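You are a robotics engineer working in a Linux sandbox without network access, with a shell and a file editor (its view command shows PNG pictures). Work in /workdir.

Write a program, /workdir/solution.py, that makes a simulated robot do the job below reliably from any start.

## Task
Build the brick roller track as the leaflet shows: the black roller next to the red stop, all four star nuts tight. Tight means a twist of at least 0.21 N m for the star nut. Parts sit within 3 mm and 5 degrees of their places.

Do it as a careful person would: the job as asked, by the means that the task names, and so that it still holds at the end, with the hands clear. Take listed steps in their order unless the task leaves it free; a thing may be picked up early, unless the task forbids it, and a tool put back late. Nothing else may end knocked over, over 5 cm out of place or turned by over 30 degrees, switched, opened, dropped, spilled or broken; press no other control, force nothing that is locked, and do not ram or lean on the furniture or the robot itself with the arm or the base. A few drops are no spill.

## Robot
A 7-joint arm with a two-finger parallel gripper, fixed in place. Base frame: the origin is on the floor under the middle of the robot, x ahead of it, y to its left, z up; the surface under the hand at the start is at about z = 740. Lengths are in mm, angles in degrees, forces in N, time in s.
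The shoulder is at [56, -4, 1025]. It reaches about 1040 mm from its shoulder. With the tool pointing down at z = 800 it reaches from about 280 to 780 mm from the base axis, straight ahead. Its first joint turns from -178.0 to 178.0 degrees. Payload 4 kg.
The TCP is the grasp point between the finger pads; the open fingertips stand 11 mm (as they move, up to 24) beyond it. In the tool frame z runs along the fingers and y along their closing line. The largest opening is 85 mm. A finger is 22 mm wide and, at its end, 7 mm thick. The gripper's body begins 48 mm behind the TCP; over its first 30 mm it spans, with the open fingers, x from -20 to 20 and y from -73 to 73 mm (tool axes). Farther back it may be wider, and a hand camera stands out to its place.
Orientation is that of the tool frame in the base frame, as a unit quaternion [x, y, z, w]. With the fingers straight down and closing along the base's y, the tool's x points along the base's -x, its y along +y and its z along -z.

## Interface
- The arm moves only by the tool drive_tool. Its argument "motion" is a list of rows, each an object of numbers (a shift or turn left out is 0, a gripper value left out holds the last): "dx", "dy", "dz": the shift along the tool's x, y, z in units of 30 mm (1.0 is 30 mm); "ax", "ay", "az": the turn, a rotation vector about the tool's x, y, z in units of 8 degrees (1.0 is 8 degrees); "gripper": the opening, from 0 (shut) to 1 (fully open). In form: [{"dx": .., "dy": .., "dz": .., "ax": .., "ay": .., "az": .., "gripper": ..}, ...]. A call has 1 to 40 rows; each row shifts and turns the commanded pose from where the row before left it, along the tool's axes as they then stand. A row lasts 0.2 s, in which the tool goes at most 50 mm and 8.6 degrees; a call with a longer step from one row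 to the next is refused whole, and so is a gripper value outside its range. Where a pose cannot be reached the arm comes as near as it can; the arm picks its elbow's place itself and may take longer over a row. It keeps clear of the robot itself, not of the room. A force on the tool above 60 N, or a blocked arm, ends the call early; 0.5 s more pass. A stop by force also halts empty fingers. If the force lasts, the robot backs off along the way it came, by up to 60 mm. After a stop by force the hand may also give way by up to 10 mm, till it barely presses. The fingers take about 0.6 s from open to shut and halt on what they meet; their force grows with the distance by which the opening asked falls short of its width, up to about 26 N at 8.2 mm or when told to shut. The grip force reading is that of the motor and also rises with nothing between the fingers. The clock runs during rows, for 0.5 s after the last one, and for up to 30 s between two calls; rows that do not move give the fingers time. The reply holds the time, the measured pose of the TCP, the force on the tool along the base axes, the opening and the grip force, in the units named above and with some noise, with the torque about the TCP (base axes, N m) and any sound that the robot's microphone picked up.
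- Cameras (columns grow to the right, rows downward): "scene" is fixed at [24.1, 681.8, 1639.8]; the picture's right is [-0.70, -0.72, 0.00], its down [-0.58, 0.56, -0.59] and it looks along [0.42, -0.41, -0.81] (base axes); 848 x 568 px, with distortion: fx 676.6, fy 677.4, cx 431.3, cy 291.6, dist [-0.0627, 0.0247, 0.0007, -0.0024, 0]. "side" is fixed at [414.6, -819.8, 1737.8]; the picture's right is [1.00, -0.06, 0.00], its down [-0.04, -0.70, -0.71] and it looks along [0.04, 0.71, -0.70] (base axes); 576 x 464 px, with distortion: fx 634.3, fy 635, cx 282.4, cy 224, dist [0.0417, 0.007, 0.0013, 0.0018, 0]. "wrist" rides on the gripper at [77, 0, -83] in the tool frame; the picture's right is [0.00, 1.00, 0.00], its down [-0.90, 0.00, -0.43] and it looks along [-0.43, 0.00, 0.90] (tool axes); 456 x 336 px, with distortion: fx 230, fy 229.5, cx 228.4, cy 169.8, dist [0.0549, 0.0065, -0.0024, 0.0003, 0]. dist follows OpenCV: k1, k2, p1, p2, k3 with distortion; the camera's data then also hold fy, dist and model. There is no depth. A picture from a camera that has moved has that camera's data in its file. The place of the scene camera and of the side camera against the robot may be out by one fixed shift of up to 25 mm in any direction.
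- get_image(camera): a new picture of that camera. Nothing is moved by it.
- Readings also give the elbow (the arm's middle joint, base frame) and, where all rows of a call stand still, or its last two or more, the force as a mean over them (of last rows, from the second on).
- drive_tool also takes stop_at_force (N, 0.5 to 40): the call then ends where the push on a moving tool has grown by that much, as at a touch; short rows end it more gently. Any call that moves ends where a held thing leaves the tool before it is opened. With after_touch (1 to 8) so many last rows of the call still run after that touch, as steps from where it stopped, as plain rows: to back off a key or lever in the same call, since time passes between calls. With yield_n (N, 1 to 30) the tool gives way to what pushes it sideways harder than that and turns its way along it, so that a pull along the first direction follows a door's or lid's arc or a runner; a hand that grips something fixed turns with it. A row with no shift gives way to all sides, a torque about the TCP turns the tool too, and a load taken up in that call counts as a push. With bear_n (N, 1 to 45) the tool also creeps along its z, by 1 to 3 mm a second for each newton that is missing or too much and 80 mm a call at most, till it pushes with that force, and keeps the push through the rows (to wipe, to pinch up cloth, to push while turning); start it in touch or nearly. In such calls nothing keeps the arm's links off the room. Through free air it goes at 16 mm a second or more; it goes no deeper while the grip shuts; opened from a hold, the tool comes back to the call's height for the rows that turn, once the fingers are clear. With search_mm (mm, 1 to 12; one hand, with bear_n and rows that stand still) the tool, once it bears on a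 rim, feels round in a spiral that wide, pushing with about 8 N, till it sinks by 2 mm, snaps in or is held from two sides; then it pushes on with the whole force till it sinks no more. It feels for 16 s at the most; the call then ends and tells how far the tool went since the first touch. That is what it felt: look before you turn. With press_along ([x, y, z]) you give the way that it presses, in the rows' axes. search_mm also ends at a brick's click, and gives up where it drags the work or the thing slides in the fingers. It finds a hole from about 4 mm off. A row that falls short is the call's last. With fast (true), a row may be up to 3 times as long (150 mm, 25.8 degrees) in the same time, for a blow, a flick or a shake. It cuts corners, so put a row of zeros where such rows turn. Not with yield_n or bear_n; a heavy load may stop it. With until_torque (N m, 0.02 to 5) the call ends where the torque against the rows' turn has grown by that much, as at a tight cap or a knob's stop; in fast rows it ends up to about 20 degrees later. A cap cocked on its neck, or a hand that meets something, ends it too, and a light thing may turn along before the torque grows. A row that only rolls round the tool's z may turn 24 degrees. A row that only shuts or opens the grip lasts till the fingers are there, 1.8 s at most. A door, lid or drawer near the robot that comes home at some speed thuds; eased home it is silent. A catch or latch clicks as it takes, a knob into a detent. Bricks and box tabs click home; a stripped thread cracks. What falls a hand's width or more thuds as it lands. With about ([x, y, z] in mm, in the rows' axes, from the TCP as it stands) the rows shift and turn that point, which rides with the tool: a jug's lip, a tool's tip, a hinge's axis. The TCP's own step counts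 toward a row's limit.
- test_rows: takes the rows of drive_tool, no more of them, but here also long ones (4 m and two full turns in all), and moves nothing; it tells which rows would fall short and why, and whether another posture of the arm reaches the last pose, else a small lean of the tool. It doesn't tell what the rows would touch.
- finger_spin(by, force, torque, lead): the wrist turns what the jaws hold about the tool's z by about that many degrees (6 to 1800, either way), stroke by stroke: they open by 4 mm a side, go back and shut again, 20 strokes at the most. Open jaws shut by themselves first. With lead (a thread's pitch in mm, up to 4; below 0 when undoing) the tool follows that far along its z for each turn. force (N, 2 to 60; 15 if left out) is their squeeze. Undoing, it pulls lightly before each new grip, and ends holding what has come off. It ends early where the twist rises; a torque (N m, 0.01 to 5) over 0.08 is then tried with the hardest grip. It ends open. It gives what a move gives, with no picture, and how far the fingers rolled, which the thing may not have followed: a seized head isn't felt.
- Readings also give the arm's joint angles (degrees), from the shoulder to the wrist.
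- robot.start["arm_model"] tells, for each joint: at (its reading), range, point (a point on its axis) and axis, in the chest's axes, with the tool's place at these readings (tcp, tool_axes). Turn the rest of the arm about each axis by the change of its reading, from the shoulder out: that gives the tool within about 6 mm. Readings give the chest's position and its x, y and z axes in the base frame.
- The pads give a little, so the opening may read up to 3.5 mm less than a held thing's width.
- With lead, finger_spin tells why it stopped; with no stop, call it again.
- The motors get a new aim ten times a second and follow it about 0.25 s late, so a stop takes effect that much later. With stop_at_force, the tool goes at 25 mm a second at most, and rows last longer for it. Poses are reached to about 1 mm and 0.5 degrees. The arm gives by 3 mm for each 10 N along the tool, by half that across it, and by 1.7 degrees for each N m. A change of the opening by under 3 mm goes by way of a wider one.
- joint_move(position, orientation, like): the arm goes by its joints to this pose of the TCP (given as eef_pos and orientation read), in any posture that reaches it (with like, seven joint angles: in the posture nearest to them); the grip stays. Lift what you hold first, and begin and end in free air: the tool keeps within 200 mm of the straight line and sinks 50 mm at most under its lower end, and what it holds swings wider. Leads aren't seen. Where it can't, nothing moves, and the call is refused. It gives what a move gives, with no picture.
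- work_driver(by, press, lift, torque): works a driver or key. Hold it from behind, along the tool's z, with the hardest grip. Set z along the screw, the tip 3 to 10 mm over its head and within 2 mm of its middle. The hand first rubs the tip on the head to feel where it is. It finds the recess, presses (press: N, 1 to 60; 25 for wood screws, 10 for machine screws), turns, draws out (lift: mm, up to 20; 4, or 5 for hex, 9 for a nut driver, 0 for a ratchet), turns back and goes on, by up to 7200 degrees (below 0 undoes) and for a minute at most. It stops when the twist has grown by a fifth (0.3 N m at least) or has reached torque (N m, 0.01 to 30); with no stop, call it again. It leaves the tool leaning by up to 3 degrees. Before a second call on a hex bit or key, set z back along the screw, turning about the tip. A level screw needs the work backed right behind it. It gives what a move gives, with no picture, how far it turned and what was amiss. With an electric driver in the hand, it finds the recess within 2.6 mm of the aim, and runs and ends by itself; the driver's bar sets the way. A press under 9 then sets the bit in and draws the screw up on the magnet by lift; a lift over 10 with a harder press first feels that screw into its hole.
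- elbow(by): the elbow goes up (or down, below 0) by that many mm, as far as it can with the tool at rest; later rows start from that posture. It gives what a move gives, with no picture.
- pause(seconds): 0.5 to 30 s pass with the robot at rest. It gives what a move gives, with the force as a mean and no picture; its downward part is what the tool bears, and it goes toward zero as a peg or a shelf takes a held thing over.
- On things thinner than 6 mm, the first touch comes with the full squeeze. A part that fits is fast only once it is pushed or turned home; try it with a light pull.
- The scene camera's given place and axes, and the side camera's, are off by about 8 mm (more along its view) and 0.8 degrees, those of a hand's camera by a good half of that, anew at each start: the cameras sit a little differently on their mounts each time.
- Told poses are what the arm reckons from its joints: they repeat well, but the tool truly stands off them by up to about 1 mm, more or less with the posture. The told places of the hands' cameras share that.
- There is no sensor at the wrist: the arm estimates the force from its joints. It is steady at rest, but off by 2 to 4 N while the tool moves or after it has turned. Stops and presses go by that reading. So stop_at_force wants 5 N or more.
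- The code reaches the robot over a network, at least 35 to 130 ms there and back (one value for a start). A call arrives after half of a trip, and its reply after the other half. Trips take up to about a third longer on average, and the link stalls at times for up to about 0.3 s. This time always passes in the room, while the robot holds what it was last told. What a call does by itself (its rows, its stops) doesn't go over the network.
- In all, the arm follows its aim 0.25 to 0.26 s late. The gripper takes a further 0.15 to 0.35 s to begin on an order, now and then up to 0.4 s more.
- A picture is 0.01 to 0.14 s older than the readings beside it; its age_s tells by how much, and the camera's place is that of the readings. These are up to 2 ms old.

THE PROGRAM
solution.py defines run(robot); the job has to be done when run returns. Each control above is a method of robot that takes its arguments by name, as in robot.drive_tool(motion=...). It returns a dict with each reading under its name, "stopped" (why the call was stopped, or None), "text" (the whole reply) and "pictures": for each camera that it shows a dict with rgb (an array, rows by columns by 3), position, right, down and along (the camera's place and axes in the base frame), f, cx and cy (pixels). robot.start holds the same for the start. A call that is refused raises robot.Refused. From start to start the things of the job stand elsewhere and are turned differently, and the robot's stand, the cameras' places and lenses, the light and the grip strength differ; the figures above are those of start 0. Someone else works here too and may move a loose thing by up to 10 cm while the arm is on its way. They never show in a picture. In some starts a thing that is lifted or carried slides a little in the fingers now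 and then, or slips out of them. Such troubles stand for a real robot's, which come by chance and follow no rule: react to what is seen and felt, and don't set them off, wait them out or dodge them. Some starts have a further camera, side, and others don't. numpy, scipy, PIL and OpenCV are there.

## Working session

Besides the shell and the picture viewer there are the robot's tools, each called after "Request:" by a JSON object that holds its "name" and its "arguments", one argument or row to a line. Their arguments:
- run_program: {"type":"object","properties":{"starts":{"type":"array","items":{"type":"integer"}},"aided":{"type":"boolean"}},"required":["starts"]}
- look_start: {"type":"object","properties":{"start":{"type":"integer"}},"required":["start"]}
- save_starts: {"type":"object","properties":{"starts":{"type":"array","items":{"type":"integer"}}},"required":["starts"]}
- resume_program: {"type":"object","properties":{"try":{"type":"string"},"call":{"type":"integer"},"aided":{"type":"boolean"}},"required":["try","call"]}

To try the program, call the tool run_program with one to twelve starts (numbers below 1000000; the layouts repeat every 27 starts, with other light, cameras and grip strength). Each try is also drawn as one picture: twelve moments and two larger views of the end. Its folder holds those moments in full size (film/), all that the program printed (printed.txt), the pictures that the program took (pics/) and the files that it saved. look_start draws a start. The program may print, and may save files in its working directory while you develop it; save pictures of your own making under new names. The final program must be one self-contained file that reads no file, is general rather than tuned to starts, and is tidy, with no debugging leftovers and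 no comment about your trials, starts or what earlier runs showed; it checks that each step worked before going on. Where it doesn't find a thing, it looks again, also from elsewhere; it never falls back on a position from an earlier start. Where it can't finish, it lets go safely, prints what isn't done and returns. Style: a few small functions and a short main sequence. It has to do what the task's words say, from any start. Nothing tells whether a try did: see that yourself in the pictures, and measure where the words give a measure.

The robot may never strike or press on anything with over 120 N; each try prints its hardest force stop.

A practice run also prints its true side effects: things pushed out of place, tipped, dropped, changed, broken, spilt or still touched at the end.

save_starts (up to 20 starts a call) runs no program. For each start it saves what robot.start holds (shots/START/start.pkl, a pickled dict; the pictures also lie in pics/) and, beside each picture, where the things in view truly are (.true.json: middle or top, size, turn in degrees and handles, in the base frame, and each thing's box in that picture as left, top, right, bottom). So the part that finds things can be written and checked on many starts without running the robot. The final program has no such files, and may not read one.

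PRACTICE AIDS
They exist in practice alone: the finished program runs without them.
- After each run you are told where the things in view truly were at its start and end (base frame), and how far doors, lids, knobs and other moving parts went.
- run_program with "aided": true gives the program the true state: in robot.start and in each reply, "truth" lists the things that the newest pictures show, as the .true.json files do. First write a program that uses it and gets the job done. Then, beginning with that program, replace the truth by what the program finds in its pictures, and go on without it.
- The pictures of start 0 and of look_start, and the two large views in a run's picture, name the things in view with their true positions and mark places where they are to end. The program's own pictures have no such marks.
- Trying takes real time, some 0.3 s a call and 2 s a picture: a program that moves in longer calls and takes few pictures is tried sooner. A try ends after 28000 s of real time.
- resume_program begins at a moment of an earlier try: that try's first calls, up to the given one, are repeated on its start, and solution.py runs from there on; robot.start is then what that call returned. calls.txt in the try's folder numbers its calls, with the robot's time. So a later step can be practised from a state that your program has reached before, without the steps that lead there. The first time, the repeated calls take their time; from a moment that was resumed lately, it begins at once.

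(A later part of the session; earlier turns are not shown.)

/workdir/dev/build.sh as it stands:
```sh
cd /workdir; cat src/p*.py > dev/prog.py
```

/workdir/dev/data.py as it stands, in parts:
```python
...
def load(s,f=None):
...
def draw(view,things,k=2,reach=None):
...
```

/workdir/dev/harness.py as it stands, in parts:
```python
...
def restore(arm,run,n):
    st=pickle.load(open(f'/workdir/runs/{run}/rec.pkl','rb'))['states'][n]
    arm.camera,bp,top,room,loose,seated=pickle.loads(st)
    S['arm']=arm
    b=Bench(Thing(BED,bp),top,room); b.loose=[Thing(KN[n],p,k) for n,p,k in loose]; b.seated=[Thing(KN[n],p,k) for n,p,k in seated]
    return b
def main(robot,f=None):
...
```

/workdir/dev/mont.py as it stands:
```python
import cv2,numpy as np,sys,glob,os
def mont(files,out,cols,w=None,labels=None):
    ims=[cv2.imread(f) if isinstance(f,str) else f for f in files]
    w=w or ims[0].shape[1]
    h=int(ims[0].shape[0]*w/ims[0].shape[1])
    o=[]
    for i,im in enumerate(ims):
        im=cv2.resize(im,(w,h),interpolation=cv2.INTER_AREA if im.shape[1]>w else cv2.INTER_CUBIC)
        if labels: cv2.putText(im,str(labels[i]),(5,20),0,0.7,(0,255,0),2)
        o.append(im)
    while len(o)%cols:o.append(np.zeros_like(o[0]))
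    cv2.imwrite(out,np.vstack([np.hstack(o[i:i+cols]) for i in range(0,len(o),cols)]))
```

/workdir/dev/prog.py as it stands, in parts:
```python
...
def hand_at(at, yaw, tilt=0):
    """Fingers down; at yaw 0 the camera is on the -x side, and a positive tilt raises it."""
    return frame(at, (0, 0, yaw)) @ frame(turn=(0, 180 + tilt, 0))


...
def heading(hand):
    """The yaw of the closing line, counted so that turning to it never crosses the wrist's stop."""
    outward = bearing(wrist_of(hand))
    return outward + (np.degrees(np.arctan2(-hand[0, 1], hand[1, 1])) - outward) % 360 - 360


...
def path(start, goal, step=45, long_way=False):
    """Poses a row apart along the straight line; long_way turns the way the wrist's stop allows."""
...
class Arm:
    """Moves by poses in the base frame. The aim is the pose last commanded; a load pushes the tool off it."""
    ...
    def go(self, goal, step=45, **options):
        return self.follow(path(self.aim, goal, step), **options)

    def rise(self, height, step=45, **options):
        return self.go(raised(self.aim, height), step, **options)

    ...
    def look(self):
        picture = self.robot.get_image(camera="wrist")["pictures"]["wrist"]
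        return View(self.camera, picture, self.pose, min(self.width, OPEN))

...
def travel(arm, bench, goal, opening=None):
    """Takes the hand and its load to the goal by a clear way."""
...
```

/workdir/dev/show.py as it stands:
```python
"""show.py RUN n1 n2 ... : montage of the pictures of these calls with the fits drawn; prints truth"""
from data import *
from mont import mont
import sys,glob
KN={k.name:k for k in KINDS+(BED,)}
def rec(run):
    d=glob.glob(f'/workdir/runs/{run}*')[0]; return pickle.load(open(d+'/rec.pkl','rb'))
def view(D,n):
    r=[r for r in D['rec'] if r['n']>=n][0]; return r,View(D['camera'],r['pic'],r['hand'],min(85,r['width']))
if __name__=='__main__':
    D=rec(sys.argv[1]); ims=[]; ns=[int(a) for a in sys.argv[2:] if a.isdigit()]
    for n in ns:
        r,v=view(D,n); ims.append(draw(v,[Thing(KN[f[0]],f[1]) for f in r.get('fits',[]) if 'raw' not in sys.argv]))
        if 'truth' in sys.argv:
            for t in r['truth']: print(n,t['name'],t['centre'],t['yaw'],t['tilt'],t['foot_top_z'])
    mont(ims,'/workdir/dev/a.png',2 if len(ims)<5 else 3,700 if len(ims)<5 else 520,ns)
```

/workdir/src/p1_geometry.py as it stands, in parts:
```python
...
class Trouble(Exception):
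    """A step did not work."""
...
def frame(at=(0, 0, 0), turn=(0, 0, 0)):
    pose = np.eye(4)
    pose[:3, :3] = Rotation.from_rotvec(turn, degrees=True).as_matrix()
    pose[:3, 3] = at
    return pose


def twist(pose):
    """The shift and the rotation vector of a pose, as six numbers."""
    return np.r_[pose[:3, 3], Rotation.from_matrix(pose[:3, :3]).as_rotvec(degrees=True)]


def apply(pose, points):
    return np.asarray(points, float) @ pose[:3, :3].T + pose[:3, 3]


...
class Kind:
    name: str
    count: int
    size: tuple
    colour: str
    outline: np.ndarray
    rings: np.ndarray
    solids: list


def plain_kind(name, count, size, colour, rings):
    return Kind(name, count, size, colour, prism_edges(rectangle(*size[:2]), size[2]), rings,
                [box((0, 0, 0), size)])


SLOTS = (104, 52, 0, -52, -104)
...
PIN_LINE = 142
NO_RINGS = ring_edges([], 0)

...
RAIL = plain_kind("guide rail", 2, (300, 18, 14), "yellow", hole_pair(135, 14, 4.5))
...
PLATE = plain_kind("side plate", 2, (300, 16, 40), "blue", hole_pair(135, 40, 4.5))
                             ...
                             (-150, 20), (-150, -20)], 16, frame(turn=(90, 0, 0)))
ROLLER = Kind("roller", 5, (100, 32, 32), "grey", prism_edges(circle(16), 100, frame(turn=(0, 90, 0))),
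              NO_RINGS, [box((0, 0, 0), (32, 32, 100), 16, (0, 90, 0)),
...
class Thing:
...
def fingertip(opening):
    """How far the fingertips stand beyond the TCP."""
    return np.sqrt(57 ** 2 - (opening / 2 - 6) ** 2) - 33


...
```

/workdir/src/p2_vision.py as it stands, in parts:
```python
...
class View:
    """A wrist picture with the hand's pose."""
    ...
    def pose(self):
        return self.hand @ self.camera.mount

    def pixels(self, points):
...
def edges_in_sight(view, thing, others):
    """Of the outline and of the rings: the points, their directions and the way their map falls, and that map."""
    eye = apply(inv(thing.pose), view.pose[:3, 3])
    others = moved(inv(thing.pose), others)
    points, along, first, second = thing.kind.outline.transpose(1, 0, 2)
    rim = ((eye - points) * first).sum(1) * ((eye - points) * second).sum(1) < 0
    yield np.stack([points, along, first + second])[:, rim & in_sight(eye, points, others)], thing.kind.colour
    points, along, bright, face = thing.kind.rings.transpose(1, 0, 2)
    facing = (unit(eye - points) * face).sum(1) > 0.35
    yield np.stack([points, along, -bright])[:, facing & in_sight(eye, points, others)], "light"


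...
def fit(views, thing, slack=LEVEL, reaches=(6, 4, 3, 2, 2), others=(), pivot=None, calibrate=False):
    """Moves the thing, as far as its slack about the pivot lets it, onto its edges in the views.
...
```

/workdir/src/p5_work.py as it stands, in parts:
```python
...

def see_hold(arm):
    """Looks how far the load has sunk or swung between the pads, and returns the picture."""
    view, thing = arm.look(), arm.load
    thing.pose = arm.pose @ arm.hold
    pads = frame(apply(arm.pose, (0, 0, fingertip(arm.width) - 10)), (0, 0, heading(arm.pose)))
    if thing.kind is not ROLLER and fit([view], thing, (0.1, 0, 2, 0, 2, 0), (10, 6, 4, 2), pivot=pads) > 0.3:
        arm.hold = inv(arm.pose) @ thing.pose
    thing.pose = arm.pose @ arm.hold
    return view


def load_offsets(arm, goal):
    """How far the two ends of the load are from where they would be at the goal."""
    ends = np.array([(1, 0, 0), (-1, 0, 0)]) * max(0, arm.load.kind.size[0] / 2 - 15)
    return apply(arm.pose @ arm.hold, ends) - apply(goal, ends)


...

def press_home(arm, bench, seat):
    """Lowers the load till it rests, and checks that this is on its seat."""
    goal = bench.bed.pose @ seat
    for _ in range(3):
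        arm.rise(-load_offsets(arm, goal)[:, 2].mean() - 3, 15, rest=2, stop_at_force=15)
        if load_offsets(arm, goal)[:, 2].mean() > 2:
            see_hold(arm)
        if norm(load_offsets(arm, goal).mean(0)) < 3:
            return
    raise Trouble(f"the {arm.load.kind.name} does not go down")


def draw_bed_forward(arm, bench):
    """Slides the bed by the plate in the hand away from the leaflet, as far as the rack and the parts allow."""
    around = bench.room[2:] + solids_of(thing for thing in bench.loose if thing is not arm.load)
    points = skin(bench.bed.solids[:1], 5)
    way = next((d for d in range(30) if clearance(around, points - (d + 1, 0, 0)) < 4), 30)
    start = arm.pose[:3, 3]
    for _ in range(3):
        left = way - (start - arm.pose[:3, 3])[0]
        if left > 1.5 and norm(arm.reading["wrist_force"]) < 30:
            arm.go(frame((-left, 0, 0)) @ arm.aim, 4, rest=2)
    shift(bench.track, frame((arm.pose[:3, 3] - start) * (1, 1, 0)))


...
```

View /workdir/dev/a.png

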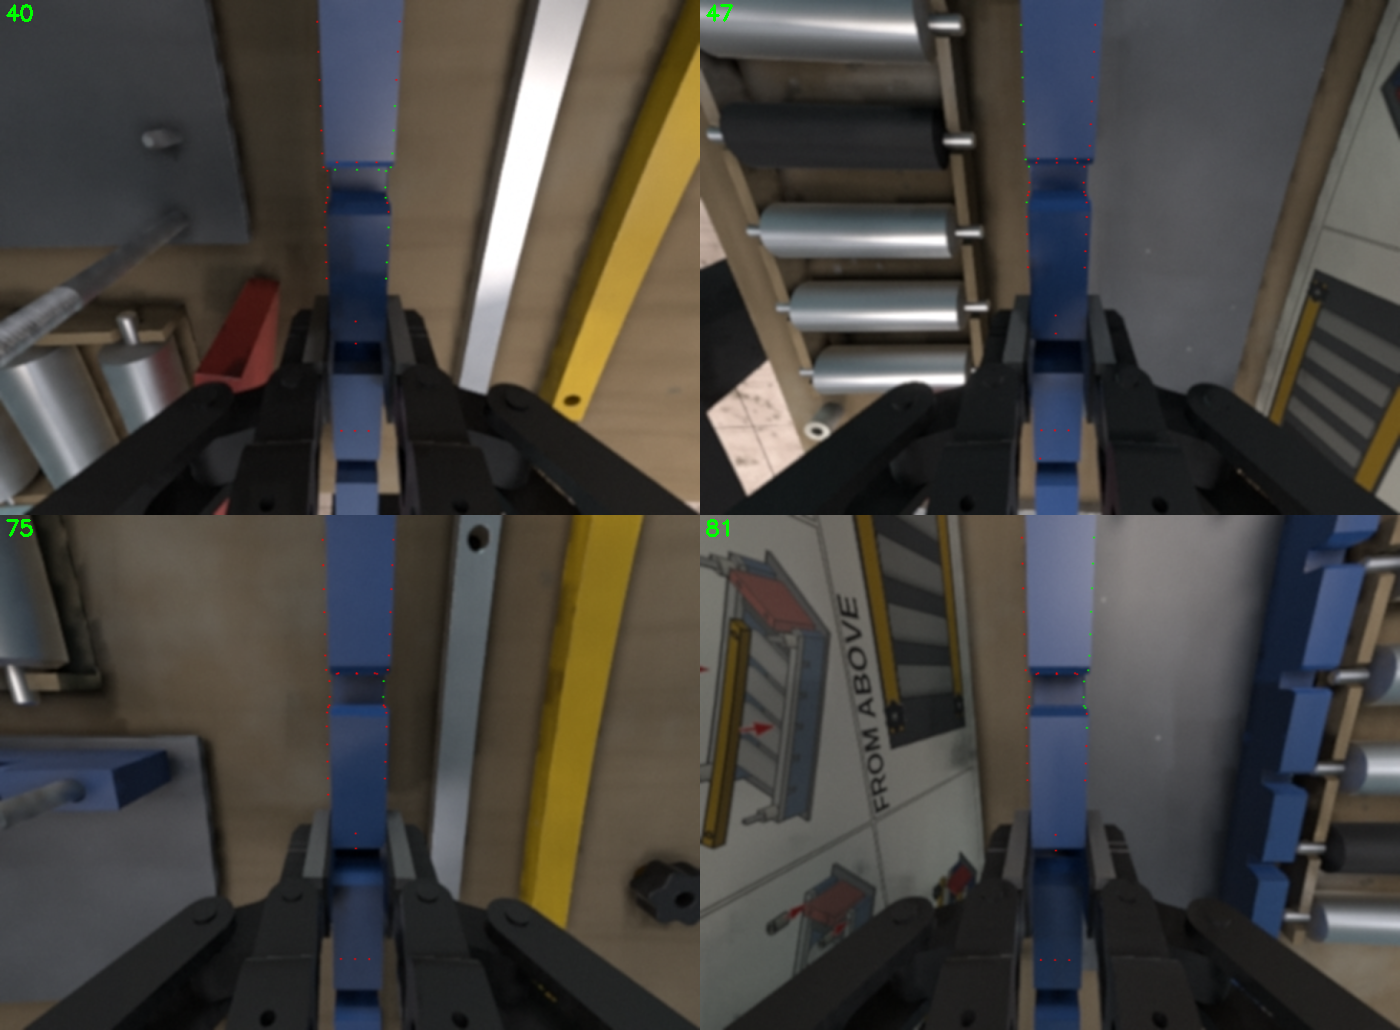

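```bash
cd /workdir; python3 - <<'E'
p='src/p1_geometry.py'; s=open(p).read()
s=s.replace('''ROLLER = Kind(''','''PLATE.outline = PLATE.outline[(np.abs(PLATE.outline[:, 0, 1]) > 7.9) | (np.abs(PLATE.outline[:, 0, 0]) > 140)]
PLATE.marks = np.vstack([PLATE.marks, [((s + 6.5 * side, y, 20), (0, 1, 0), (side, 0, 0), (-0.9 * side, 0, 0.4))
                                       for s, side, y in product(SLOTS, (1, -1), range(-5, 6, 2))]])
ROLLER = Kind(''')
s=s.replace('rings: np.ndarray','marks: np.ndarray  # edges between light and dark: holes, and the mouths of slots').replace('colour, rings)','colour, marks)').replace('size[2]), rings,','size[2]), marks,').replace('NO_RINGS','NO_MARKS')
open(p,'w').write(s)
p='src/p2_vision.py'; s=open(p).read()
s=s.replace('thing.kind.rings','thing.kind.marks').replace('Of the outline and of the rings','Of the outline and of the marks')
open(p,'w').write(s)
p='src/p5_work.py'; s=open(p).read()
old=s[s.index('def see_hold('):s.index('def load_offsets(')]
new='''def see_hold(arm):
    """Looks whether the load has sunk or swung between the pads, and returns the picture."""
    view, thing = arm.look(), arm.load
    thing.pose = before = arm.pose @ arm.hold
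    pads = frame(apply(arm.pose, (0, 0, fingertip(arm.width) - 10)), (0, 0, heading(arm.pose)))
    if thing.kind is not ROLLER and fit([view], thing, (0.1, 0.5, 2, 0, 2, 0.3), (10, 6, 4, 2, 2), pivot=pads) > 0.4:
        x, _, z, _, swing, _ = twist(inv(pads) @ thing.pose @ inv(before) @ pads)
        if abs(z) + abs(np.radians(swing)) * thing.kind.size[0] / 2 > 2:
            arm.hold = inv(arm.pose) @ pads @ frame((x, 0, z), (0, swing, 0)) @ inv(pads) @ before
    thing.pose = arm.pose @ arm.hold
    return view


'''
s=s.replace(old,new)
old=s[s.index('def press_home('):s.index('def draw_bed_forward(')]
new='''def press_home(arm, bench, seat):
    """Lowers the load till it rests, and checks that this is on its seat."""
    goal = bench.bed.pose @ seat
    for _ in range(3):
        arm.rise(-load_offsets(arm, goal)[:, 2].mean() - 3, 15, rest=2, stop_at_force=15)
        if norm(load_offsets(arm, goal).mean(0)) < 3:
            return
        arm.go(arm.pose, rest=2)
        see_hold(arm)
    raise Trouble(f"the {arm.load.kind.name} does not go down")


'''
s=s.replace(old,new)
open(p,'w').write(s)
E
sh dev/build.sh; cd dev; cat > t16.py <<'E'
from show import *
for run,ns in (('018',(40,42,49,75,78,81,83)),('017',(40,42,46,48,63,65,67,69,75,88)),('014',(42,46,52,67,69,73,75))):
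  D=rec(run); cam=D['camera']; first={}
  for n in ns:
    r,v=view(D,n); f=[f for f in r['fits'] if f[0]=='side plate'][0]
    hold=first.setdefault(str(r['step']),inv(r['hand'])@f[2])
    t=Thing(PLATE,r['hand']@hold); b=t.pose
    pads = frame(apply(r['hand'], (0, 0, fingertip(16) - 10)), (0, 0, heading(r['hand'])))
    q=fit([v],t,(0.1,0.5,2,0,2,0.3),(10,6,4,2,2),pivot=pads)
    print(run,n,'tilt %.0f'%np.degrees(np.arcsin(r['hand'][2,0])),'%.2f'%q,twist(inv(pads)@t.pose@inv(b)@pads))
E
python3 t16.py
cat > ../solution.py <<'E'
import sys; sys.path.insert(0,'/workdir/dev')
import harness
from harness import *
def setup(robot):
    arm=Arm.__new__(Arm); arm.robot=robot; arm.reading=robot.pause(seconds=0.5); arm.aim=arm.pose; arm.load=None
    b=restore(arm,'018_start0',331)
    r=[t for t in b.loose if t.kind is RAIL][0]; b.loose.remove(r); r.pose=b.bed.pose@frame((0,62,81)); b.seated.append(r)
    return arm,b
def f(robot):
    arm,b=setup(robot)
    nut=min(b.loose,key=lambda t:norm(t.pose[:2,3]-(540,-183)))
    for yaw,tilt,z in((-180,0,40),(-180,50,15),(-90,60,15),(-90,30,30),(-270,30,30)):
        travel(arm,b,hand_at(nut.pose[:3,3]+(0,0,z+25),yaw,tilt)@frame((-35,0,0)),85); v=arm.look(); fit([v],nut)
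def run(robot): harness.main(robot,f)
E
```

```text
018 40 tilt -0 0.95 [-0.01  0.3  -0.35 -0.   -0.62 -0.12]
018 42 tilt 0 0.81 [-0.01  0.67 -0.53  0.    0.77 -0.16]
018 49 tilt 2 0.79 [-0.01  0.65 -1.06 -0.    0.11 -0.13]
018 75 tilt 10 0.76 [ 0.03  0.68 -0.73  0.    1.28 -0.1 ]
018 78 tilt 10 0.89 [ 0.04  0.59 -0.21  0.    0.83 -0.09]
018 81 tilt 9 0.91 [ 0.04  0.64  0.58  0.    1.   -0.12]
018 83 tilt 9 0.84 [ 0.02  0.32  0.5   0.    2.   -0.08]
017 40 tilt 20 0.76 [-0.03  0.74 -0.94  0.    2.21 -0.15]
017 42 tilt 20 0.72 [-0.03  0.84 -1.02  0.    3.09 -0.21]
017 46 tilt 20 0.74 [-0.04  0.85 -1.08  0.    3.29 -0.21]
017 48 tilt 19 0.71 [-0.02  0.84 -1.15  0.    2.51 -0.24]
017 63 tilt 35 0.66 [-0.02  0.46  1.78 -0.   -0.31 -0.14]
017 65 tilt 35 0.74 [-0.02  0.85  1.89 -0.   -0.46  0.04]
017 67 tilt 35 0.76 [-0.02  0.84  1.92 -0.   -0.48  0.02]
017 69 tilt 35 0.76 [-0.02  0.91  2.02 -0.   -1.52  0.  ]
017 75 tilt 35 0.65 [-0.01  0.69  0.16  0.01 -0.24  0.04]
017 88 tilt 36 0.76 [-0.01  0.31  1.56 -0.   -2.71  0.14]
014 42 tilt 20 0.90 [-0.06  0.25 -0.09 -0.    1.35 -0.04]
014 46 tilt 19 0.90 [-0.05  0.24 -0.1  -0.    1.34 -0.04]
014 52 tilt 19 0.82 [-0.03  0.21 -0.11  0.    1.59  0.  ]
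014 67 tilt 35 0.79 [ 0.01  0.   -1.72 -0.    0.67 -0.04]
014 69 tilt 35 0.76 [ 0.02  0.1  -1.68 -0.    0.6   0.07]
014 73 tilt 35 0.76 [ 0.02  0.07 -1.83 -0.    0.7   0.06]
014 75 tilt 35 0.75 [ 0.02 -0.26 -1.8   0.    0.93 -0.09]
```

Request:
{"name": "resume_program", "arguments": {
  "try": "018_start0",
  "call": 349
}}

```text
start 0: the program ran to its end; ended at 518 s after 11 calls; force stops 0; side effects: none; picture: runs/019_start0/film.png
truly, at the start (base frame, mm): track bed middle [578.0, 250.0, 791.0], turned -90.0 degrees; slotted side plate middle [518.0, 489.0, 760.0], turned -1.0 degrees; keeper bar middle [545.0, 537.0, 745.0], turned -2.0 degrees; guide rail middle [519.0, 590.0, 747.0], turned 0.0 degrees; slotted side plate middle [494.0, 35.0, 760.0], turned -2.0 degrees; keeper bar middle [491.0, -34.0, 745.0], turned -3.0 degrees; guide rail middle [541.0, -90.0, 747.0], turned -3.0 degrees; steel roller middle [405.0, 251.0, 759.0], turned -90.0 degrees; steel roller middle [405.0, 199.0, 759.0], turned -90.0 degrees; steel roller middle [405.0, 147.0, 759.0], turned -90.0 degrees; steel roller middle [405.0, 354.0, 759.0], turned -90.0 degrees; brake roller middle [405.0, 303.0, 759.0], turned -90.0 degrees; end stop middle [438.0, 91.0, 775.0], turned -101.0 degrees; spacer middle [719.0, 633.0, 750.0], turned -98.0 degrees; spacer middle [334.0, 89.0, 750.0], turned 170.0 degrees; spacer middle [435.0, 660.0, 750.0], turned 53.0 degrees
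truly, at the end (base frame, mm): track bed middle [561.0, 250.0, 791.0], turned -91.0 degrees; slotted side plate middle [624.0, 249.0, 768.0], turned 89.0 degrees; keeper bar middle [624.0, 250.0, 793.0], turned 89.0 degrees; guide rail middle [623.0, 249.0, 825.0], turned 89.0 degrees; slotted side plate middle [500.0, 251.0, 768.0], turned 89.0 degrees; keeper bar middle [500.0, 251.0, 793.0], turned 89.0 degrees; guide rail middle [500.0, 251.0, 825.0], turned 89.0 degrees; steel roller middle [564.0, 302.0, 778.0], turned -91.0 degrees; steel roller middle [562.0, 251.0, 778.0], turned -91.0 degrees; steel roller middle [562.0, 198.0, 778.0], turned -91.0 degrees; steel roller middle [564.0, 354.0, 778.0], turned -91.0 degrees; brake roller middle [562.0, 146.0, 778.0], turned 89.0 degrees; end stop middle [561.0, 109.0, 783.0], turned -91.0 degrees; spacer middle [623.0, 114.0, 808.0], turned -129.0 degrees; spacer middle [498.0, 116.0, 808.0], turned 81.0 degrees; spacer middle [501.0, 385.0, 808.0], turned -38.0 degrees
cpu 0
```

```bash
cd /workdir/dev; cat > t17.py <<'E'
from show import *
D=rec('019'); cam=D['camera']; V=[View(cam,r['pic'],r['hand'],85) for r in D['rec']]
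t=Thing(NUT,D['rec'][-1]['fits'][0][1]); print(fit(V,t,(5,5,3,0,0,10)),twist(t.pose))
ims=[]
for d in (0,1):
  for v in V:
    u=v.pixels(t.pose[:3,3]).round().astype(int); k=4
    im=draw(v,[t]*d,k); im=np.pad(im,((200,200),(200,200),(0,0)))
    c=im[u[1]*k+30:u[1]*k+370,u[0]*k+30:u[0]*k+370]
    ims.append((255*(c/255.)**.6).astype(np.uint8))
mont(ims,'a.png',5,300)
E
python3 t17.py
```

```text
Traceback (most recent call last):
  File "/workdir/dev/t17.py", line 3, in <module>
    t=Thing(NUT,D['rec'][-1]['fits'][0][1]); print(fit(V,t,(5,5,3,0,0,10)),twist(t.pose))
                ~~~~~~~~~~~~^^^^^^^^
KeyError: 'fits'
```

View /workdir/dev/a.png

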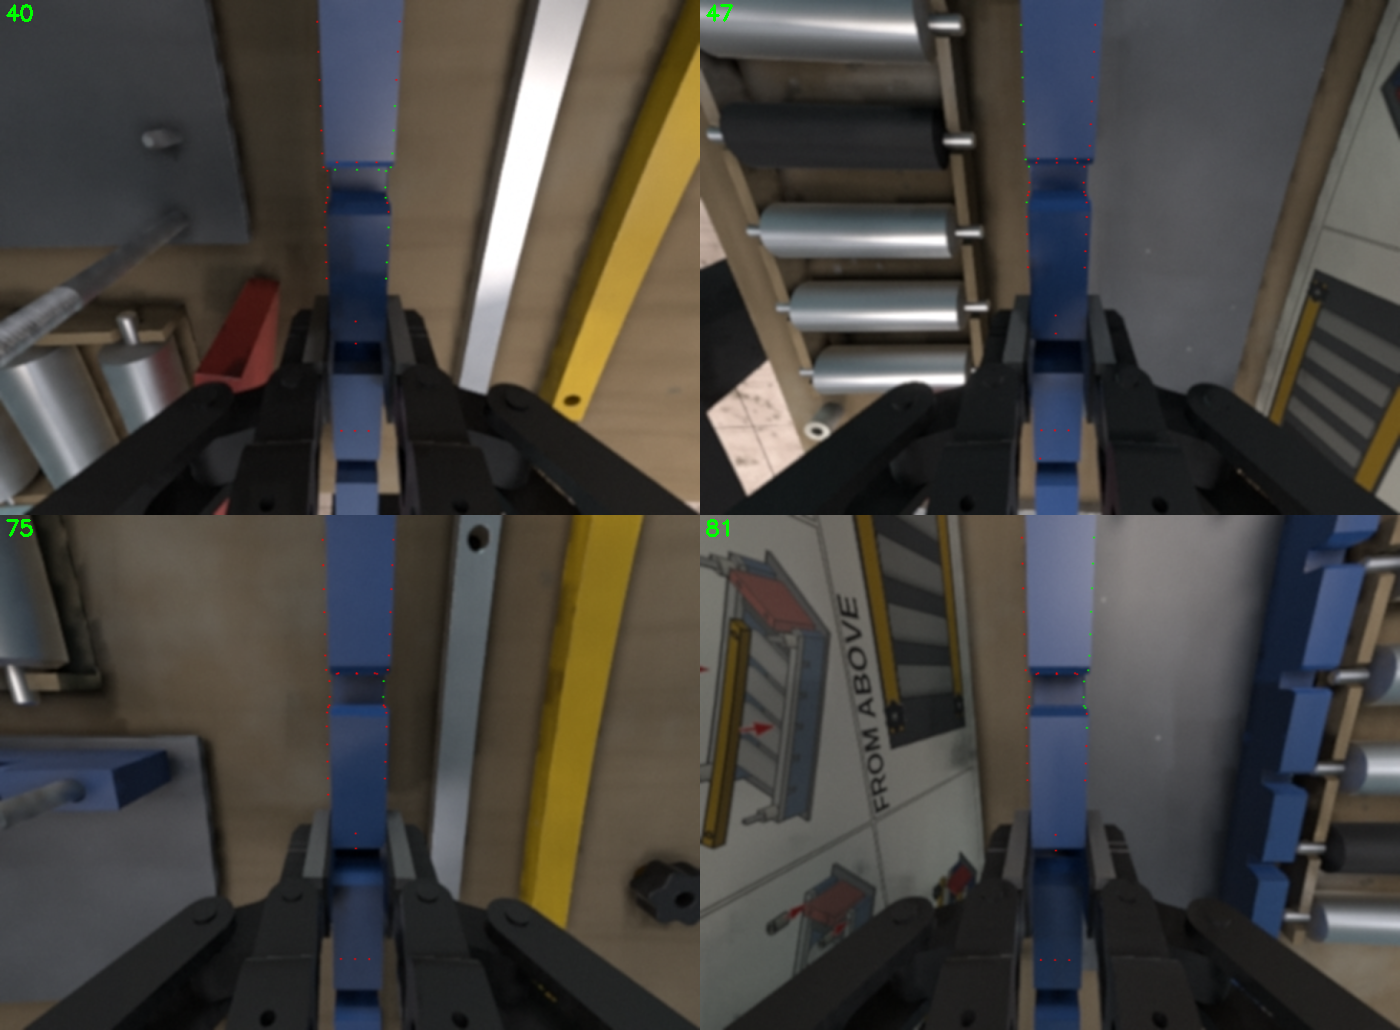

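```bash
cd /workdir/dev; sed -i "s/t=Thing(NUT,D\['rec'\]\[-1\]\['fits'\]\[0\]\[1\])/t=Thing(NUT,frame((539.5,-183,747.5),(0,0,-9.5)))/" t17.py; python3 t17.py; cat >> harness.py <<'E'
globals().update({k:v for k,v in vars(prog).items() if callable(v) and not k.startswith('_')})
E
```

```text
0.6636904761904762 [ 539.75 -183.88  751.59    0.      0.    -28.79]
```

View /workdir/dev/a.png

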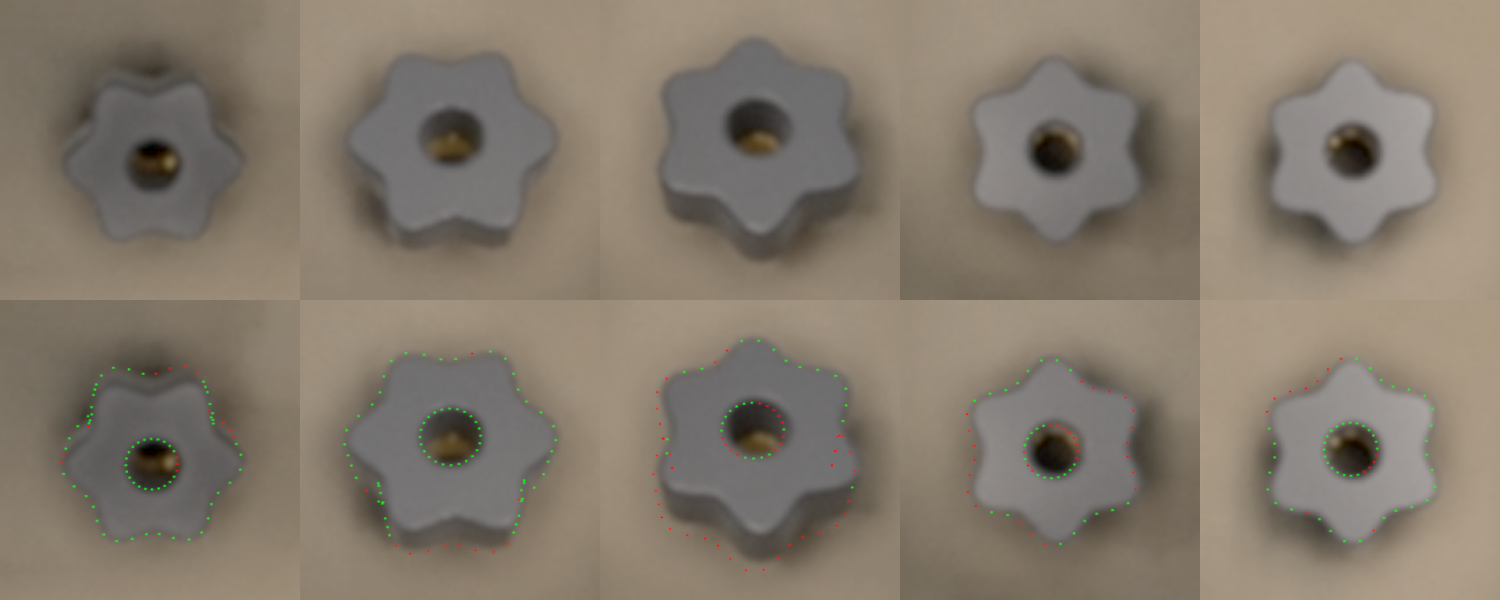

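```bash
cd /workdir; ls; ls dev src runs; cat src/p1_geometry.py
```

```text
data
dev
pics
runs
shots
solution.py
src
start0
dev:
__pycache__
a.png
arm0.py
b.png
ba1.npy
ba1.py
build.sh
data.py
geo.py
harness.py
lg.sh
lib0.py
m0.png
m1.png
m2.png
mont.py
o1.txt
o2.txt
prog.py
show.py
sm.sh
t1.py
t10.py
t11.py
t12.py
t13.py
t14.py
t15.py
t16.py
t17.py
t2.py
t3.py
t4.py
t5.py
t6.py
t7.py
t8.py
t9.py
wrapper.py

runs:
002_start1
004_start0
005_start0
006_start0
007_start13
008_start0
008_start1
008_start2
008_start3
009_start1
009_start14
009_start17
010_start0
010_start10
010_start11
010_start12
010_start2
010_start3
010_start4
010_start5
010_start6
010_start7
010_start8
010_start9
011_start13
011_start15
011_start16
011_start18
011_start19
011_start20
011_start21
011_start22
011_start23
011_start24
011_start25
011_start26
012_start0
013_start0
014_start0
015_start0
016_start0
017_start0
018_start0
019_start0

src:
p1_geometry.py
p2_vision.py
p3_arm.py
p4_plan.py
p5_work.py
"""Builds the brick roller track with the wrist camera alone.

Poses are 4 x 4 matrices in the base frame, in mm and degrees. A part's frame lies in its
middle, with x along its length and z up as it sits in the finished track.
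"""
from collections import namedtuple
from dataclasses import dataclass
from functools import lru_cache
from itertools import product

import cv2
import numpy as np
from numpy.linalg import inv, norm
from scipy.spatial.transform import Rotation

TABLE = 740.0


class Trouble(Exception):
    """A step did not work."""


# ------------------------------------------------------------------ poses and solids

def frame(at=(0, 0, 0), turn=(0, 0, 0)):
    pose = np.eye(4)
    pose[:3, :3] = Rotation.from_rotvec(turn, degrees=True).as_matrix()
    pose[:3, 3] = at
    return pose


def twist(pose):
    """The shift and the rotation vector of a pose, as six numbers."""
    return np.r_[pose[:3, 3], Rotation.from_matrix(pose[:3, :3]).as_rotvec(degrees=True)]


def apply(pose, points):
    return np.asarray(points, float) @ pose[:3, :3].T + pose[:3, 3]


def raised(pose, height):
    return frame((0, 0, height)) @ pose


def apart(a, b):
    return norm(a[:3, 3] - b[:3, 3])


def unit(vectors):
    return vectors / (norm(vectors, axis=-1, keepdims=True) + 1e-9)


def polar(radius, angle):
    return np.stack([radius * np.cos(np.radians(angle)), radius * np.sin(np.radians(angle))], -1)


Solid = namedtuple("Solid", "pose half radius")  # a box whose edges along z may be rounded


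def box(at, size, radius=0, turn=(0, 0, 0)):
    return Solid(frame(at, turn), np.array(size) / 2, radius)


def moved(pose, solids):
    return [s._replace(pose=pose @ s.pose) for s in solids]


def corners(solid):
    return apply(solid.pose, np.array(list(product((-1, 1), repeat=3))) * solid.half)


def distance(solid, points):
    """How far the points are outside the solid; below zero inside it."""
    q = np.abs((points - solid.pose[:3, 3]) @ solid.pose[:3, :3]) - solid.half
    u, v = q[..., 0] + solid.radius, q[..., 1] + solid.radius
    flat = np.hypot(np.maximum(u, 0), np.maximum(v, 0)) + np.minimum(np.maximum(u, v), 0)
    return np.maximum(flat - solid.radius, q[..., 2])


def skin(solids, step):
    """Points spread over the surfaces of the solids."""
    cloud = []
    for s in solids:
        axes = [np.linspace(-h, h, int(2 * h / step) + 2) for h in s.half]
        p = np.stack(np.meshgrid(*axes), -1).reshape(-1, 3)
        p = p[(np.abs(p) > s.half - 1e-6).any(1)]
        core = np.clip(p[:, :2], s.radius - s.half[:2], s.half[:2] - s.radius)
        out = p[:, :2] - core
        p[:, :2] = core + unit(out) * np.minimum(norm(out, axis=1, keepdims=True), s.radius)
        cloud.append(apply(s.pose, p))
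    return np.vstack(cloud)


def clearance(solids, points):
    """The least distance of the points from the solids, up to 30 mm."""
    low, high = points.min(0) - 30, points.max(0) + 30
    least = 30.0
    for s in solids:
        span = np.abs(s.pose[:3, :3]) @ s.half
        if (s.pose[:3, 3] + span > low).all() and (s.pose[:3, 3] - span < high).all():
            least = min(least, distance(s, points).min())
    return least


def in_sight(eye, points, solids):
    """Which of the points no solid hides from the eye."""
    seen = np.ones(len(points), bool)
    points = points + 3 * unit(eye - points)
    for s in solids:
        near, far = ((p - s.pose[:3, 3]) @ s.pose[:3, :3] for p in (points, eye))
        cuts = [(side * (s.half + 1) - near) / (far - near + 1e-9) for side in (1, -1)]
        seen &= np.maximum(np.minimum(*cuts).max(1), 0) > np.minimum(np.maximum(*cuts).min(1), 1)
    return seen


# ------------------------------------------------------------------ the parts

def prism_edges(polygon, height, pose=np.eye(4), step=5):
    """Points on a prism's edges, each with the edge's direction and its two faces' normals."""
    a = np.c_[polygon, np.zeros(len(polygon))]
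    along = np.roll(a, -1, 0) - a
    up = np.array([0, 0, 1.0])
    out = unit(np.cross(along, up))
    edges = []
    for i in range(len(a)):
        for k in shares(norm(along[i]), step):
            edges += [(a[i] + k * along[i] + side * height / 2 * up, unit(along[i]), out[i], side * up)
                      for side in (1, -1)]
        edges += [(a[i] + (k - 0.5) * height * up, up, out[i], out[i - 1]) for k in shares(height, step)]
    edges = np.array(edges) @ pose[:3, :3].T
    edges[:, 0] += pose[:3, 3]
    return edges


def shares(length, step):
    count = max(1, round(length / step))
    return (np.arange(count) + 0.5) / count


def ring_edges(centres, radius, light_inside=False):
    """Points on circles that lie in level faces, with direction, bright side and face normal."""
    edges = []
    for centre, angle in product(centres, range(0, 360, 15)):
        out = np.r_[polar(1, angle), 0]
        edges.append((centre + radius * out, np.cross((0, 0, 1), out),
                      -out if light_inside else out, (0, 0, np.sign(centre[2]))))
    return np.array(edges).reshape(-1, 4, 3)


def rectangle(length, width):
    return np.array([(1, -1), (1, 1), (-1, 1), (-1, -1)]) * (length / 2, width / 2)


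def circle(radius):
    return polar(radius, np.arange(0, 360, 15))


def hole_pair(offset, height, radius):
    return ring_edges(list(product((offset, -offset), (0,), (height / 2, -height / 2))), radius)


@dataclass(eq=False)
class Kind:
    name: str
    count: int
    size: tuple
    colour: str
    outline: np.ndarray
    marks: np.ndarray  # edges between light and dark: holes, and the mouths of slots
    solids: list


def plain_kind(name, count, size, colour, marks):
    return Kind(name, count, size, colour, prism_edges(rectangle(*size[:2]), size[2]), marks,
                [box((0, 0, 0), size)])


SLOTS = (104, 52, 0, -52, -104)
STUDS = [(135, -62), (-135, 62), (-135, -62), (135, 62)]
STUD_TOP = 99
PIN_LINE = 142
NO_MARKS = ring_edges([], 0)

BED = plain_kind("track bed", 1, (330, 150, 8), "grey", NO_MARKS)
BED.solids += [box((x, y, STUD_TOP / 2), (8, 8, STUD_TOP), 4) for x, y in STUDS]
BED.solids += [box((PIN_LINE, y, 12), (6, 6, 24), 3) for y in (26, -26)]
KEEPER = plain_kind("keeper bar", 2, (300, 16, 10), "grey", hole_pair(135, 10, 4.5))
RAIL = plain_kind("guide rail", 2, (300, 18, 14), "yellow", hole_pair(135, 14, 4.5))
STOP = plain_kind("end stop", 1, (84, 16, 70), "red", hole_pair(26, 70, 3.5))
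PLATE = plain_kind("side plate", 2, (300, 16, 40), "blue", hole_pair(135, 40, 4.5))
NOTCH = [(6.5, 20), (4.5, 16), (4.5, 6), (-4.5, 6), (-4.5, 16), (-6.5, 20)]
PLATE.outline = prism_edges([(150, -20), (150, 20), *[(s + x, z) for s in SLOTS for x, z in NOTCH],
                             (-150, 20), (-150, -20)], 16, frame(turn=(90, 0, 0)))
PLATE.outline = PLATE.outline[(np.abs(PLATE.outline[:, 0, 1]) > 7.9) | (np.abs(PLATE.outline[:, 0, 0]) > 140)]
PLATE.marks = np.vstack([PLATE.marks, [((s + 6.5 * side, y, 20), (0, 1, 0), (side, 0, 0), (-0.9 * side, 0, 0.4))
                                       for s, side, y in product(SLOTS, (1, -1), range(-5, 6, 2))]])
ROLLER = Kind("roller", 5, (100, 32, 32), "grey", prism_edges(circle(16), 100, frame(turn=(0, 90, 0))),
              NO_MARKS, [box((0, 0, 0), (32, 32, 100), 16, (0, 90, 0)),
                         box((0, 0, 0), (8, 8, 134), 4, (0, 90, 0))])
FACES = [(0, 0, 10), (0, 0, -10)]
SPACER = Kind("spacer", 4, (18, 18, 20), "white", prism_edges(circle(9), 20),
              np.vstack([ring_edges(FACES, 4.4), ring_edges(FACES, 9, True)]),
              [box((0, 0, 0), (18, 18, 20), 9)])
LOBES = np.arange(0, 360, 10)
NUT = Kind("star nut", 4, (32, 29, 15), "grey",
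           prism_edges(polar(14.25 + 1.75 * np.cos(np.radians(6 * LOBES)), LOBES), 15),
           ring_edges([(0, 0, 7.5), (0, 0, -7.5)], 4.5), [box((0, 0, 0), (32, 32, 15), 16)])
KINDS = (PLATE, RAIL, STOP, KEEPER, ROLLER, SPACER, NUT)


@dataclass(eq=False)
class Thing:
    kind: Kind
    pose: np.ndarray
    black: bool = False

    @property
    def solids(self):
        return moved(self.pose, self.kind.solids)


def solids_of(things):
    return [solid for thing in things for solid in thing.solids]


def shift(things, motion):
    for thing in things:
        thing.pose = motion @ thing.pose


# ------------------------------------------------------------------ the hand's shape

OPEN = 85
BODY = [box((0, 0, -101), (80, 80, 78), 40), box((0, 0, -250), (94, 94, 220), 47),
        box((65, 0, -165), (42, 92, 42)), box((85, 0, -96), (40, 30, 40)), box((-47, 0, -102), (26, 36, 36))]


def fingertip(opening):
    """How far the fingertips stand beyond the TCP."""
    return np.sqrt(57 ** 2 - (opening / 2 - 6) ** 2) - 33


def fingers(opening):
    tip, gap = fingertip(opening), opening / 2
    links = 62 + opening / 7
    spans = [(11, gap, gap + 8, tip - 15, tip), (11, gap, gap + 14, tip - 38, tip - 15),
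             (14, gap, gap + 32, tip - 58, tip - 38), (20, gap, (gap + 36 + links) / 2, -50, tip - 58),
             (20, 0, links, -95, -50)]
    return [box((0, side * (y0 + y1) / 2, (z0 + z1) / 2), (2 * x, y1 - y0, z1 - z0))
            for (x, y0, y1, z0, z1), side in product(spans, (1, -1))]


@lru_cache(None)
def hand_points(opening):
    return np.vstack([skin(fingers(opening), 5), skin(BODY, 12)])
```

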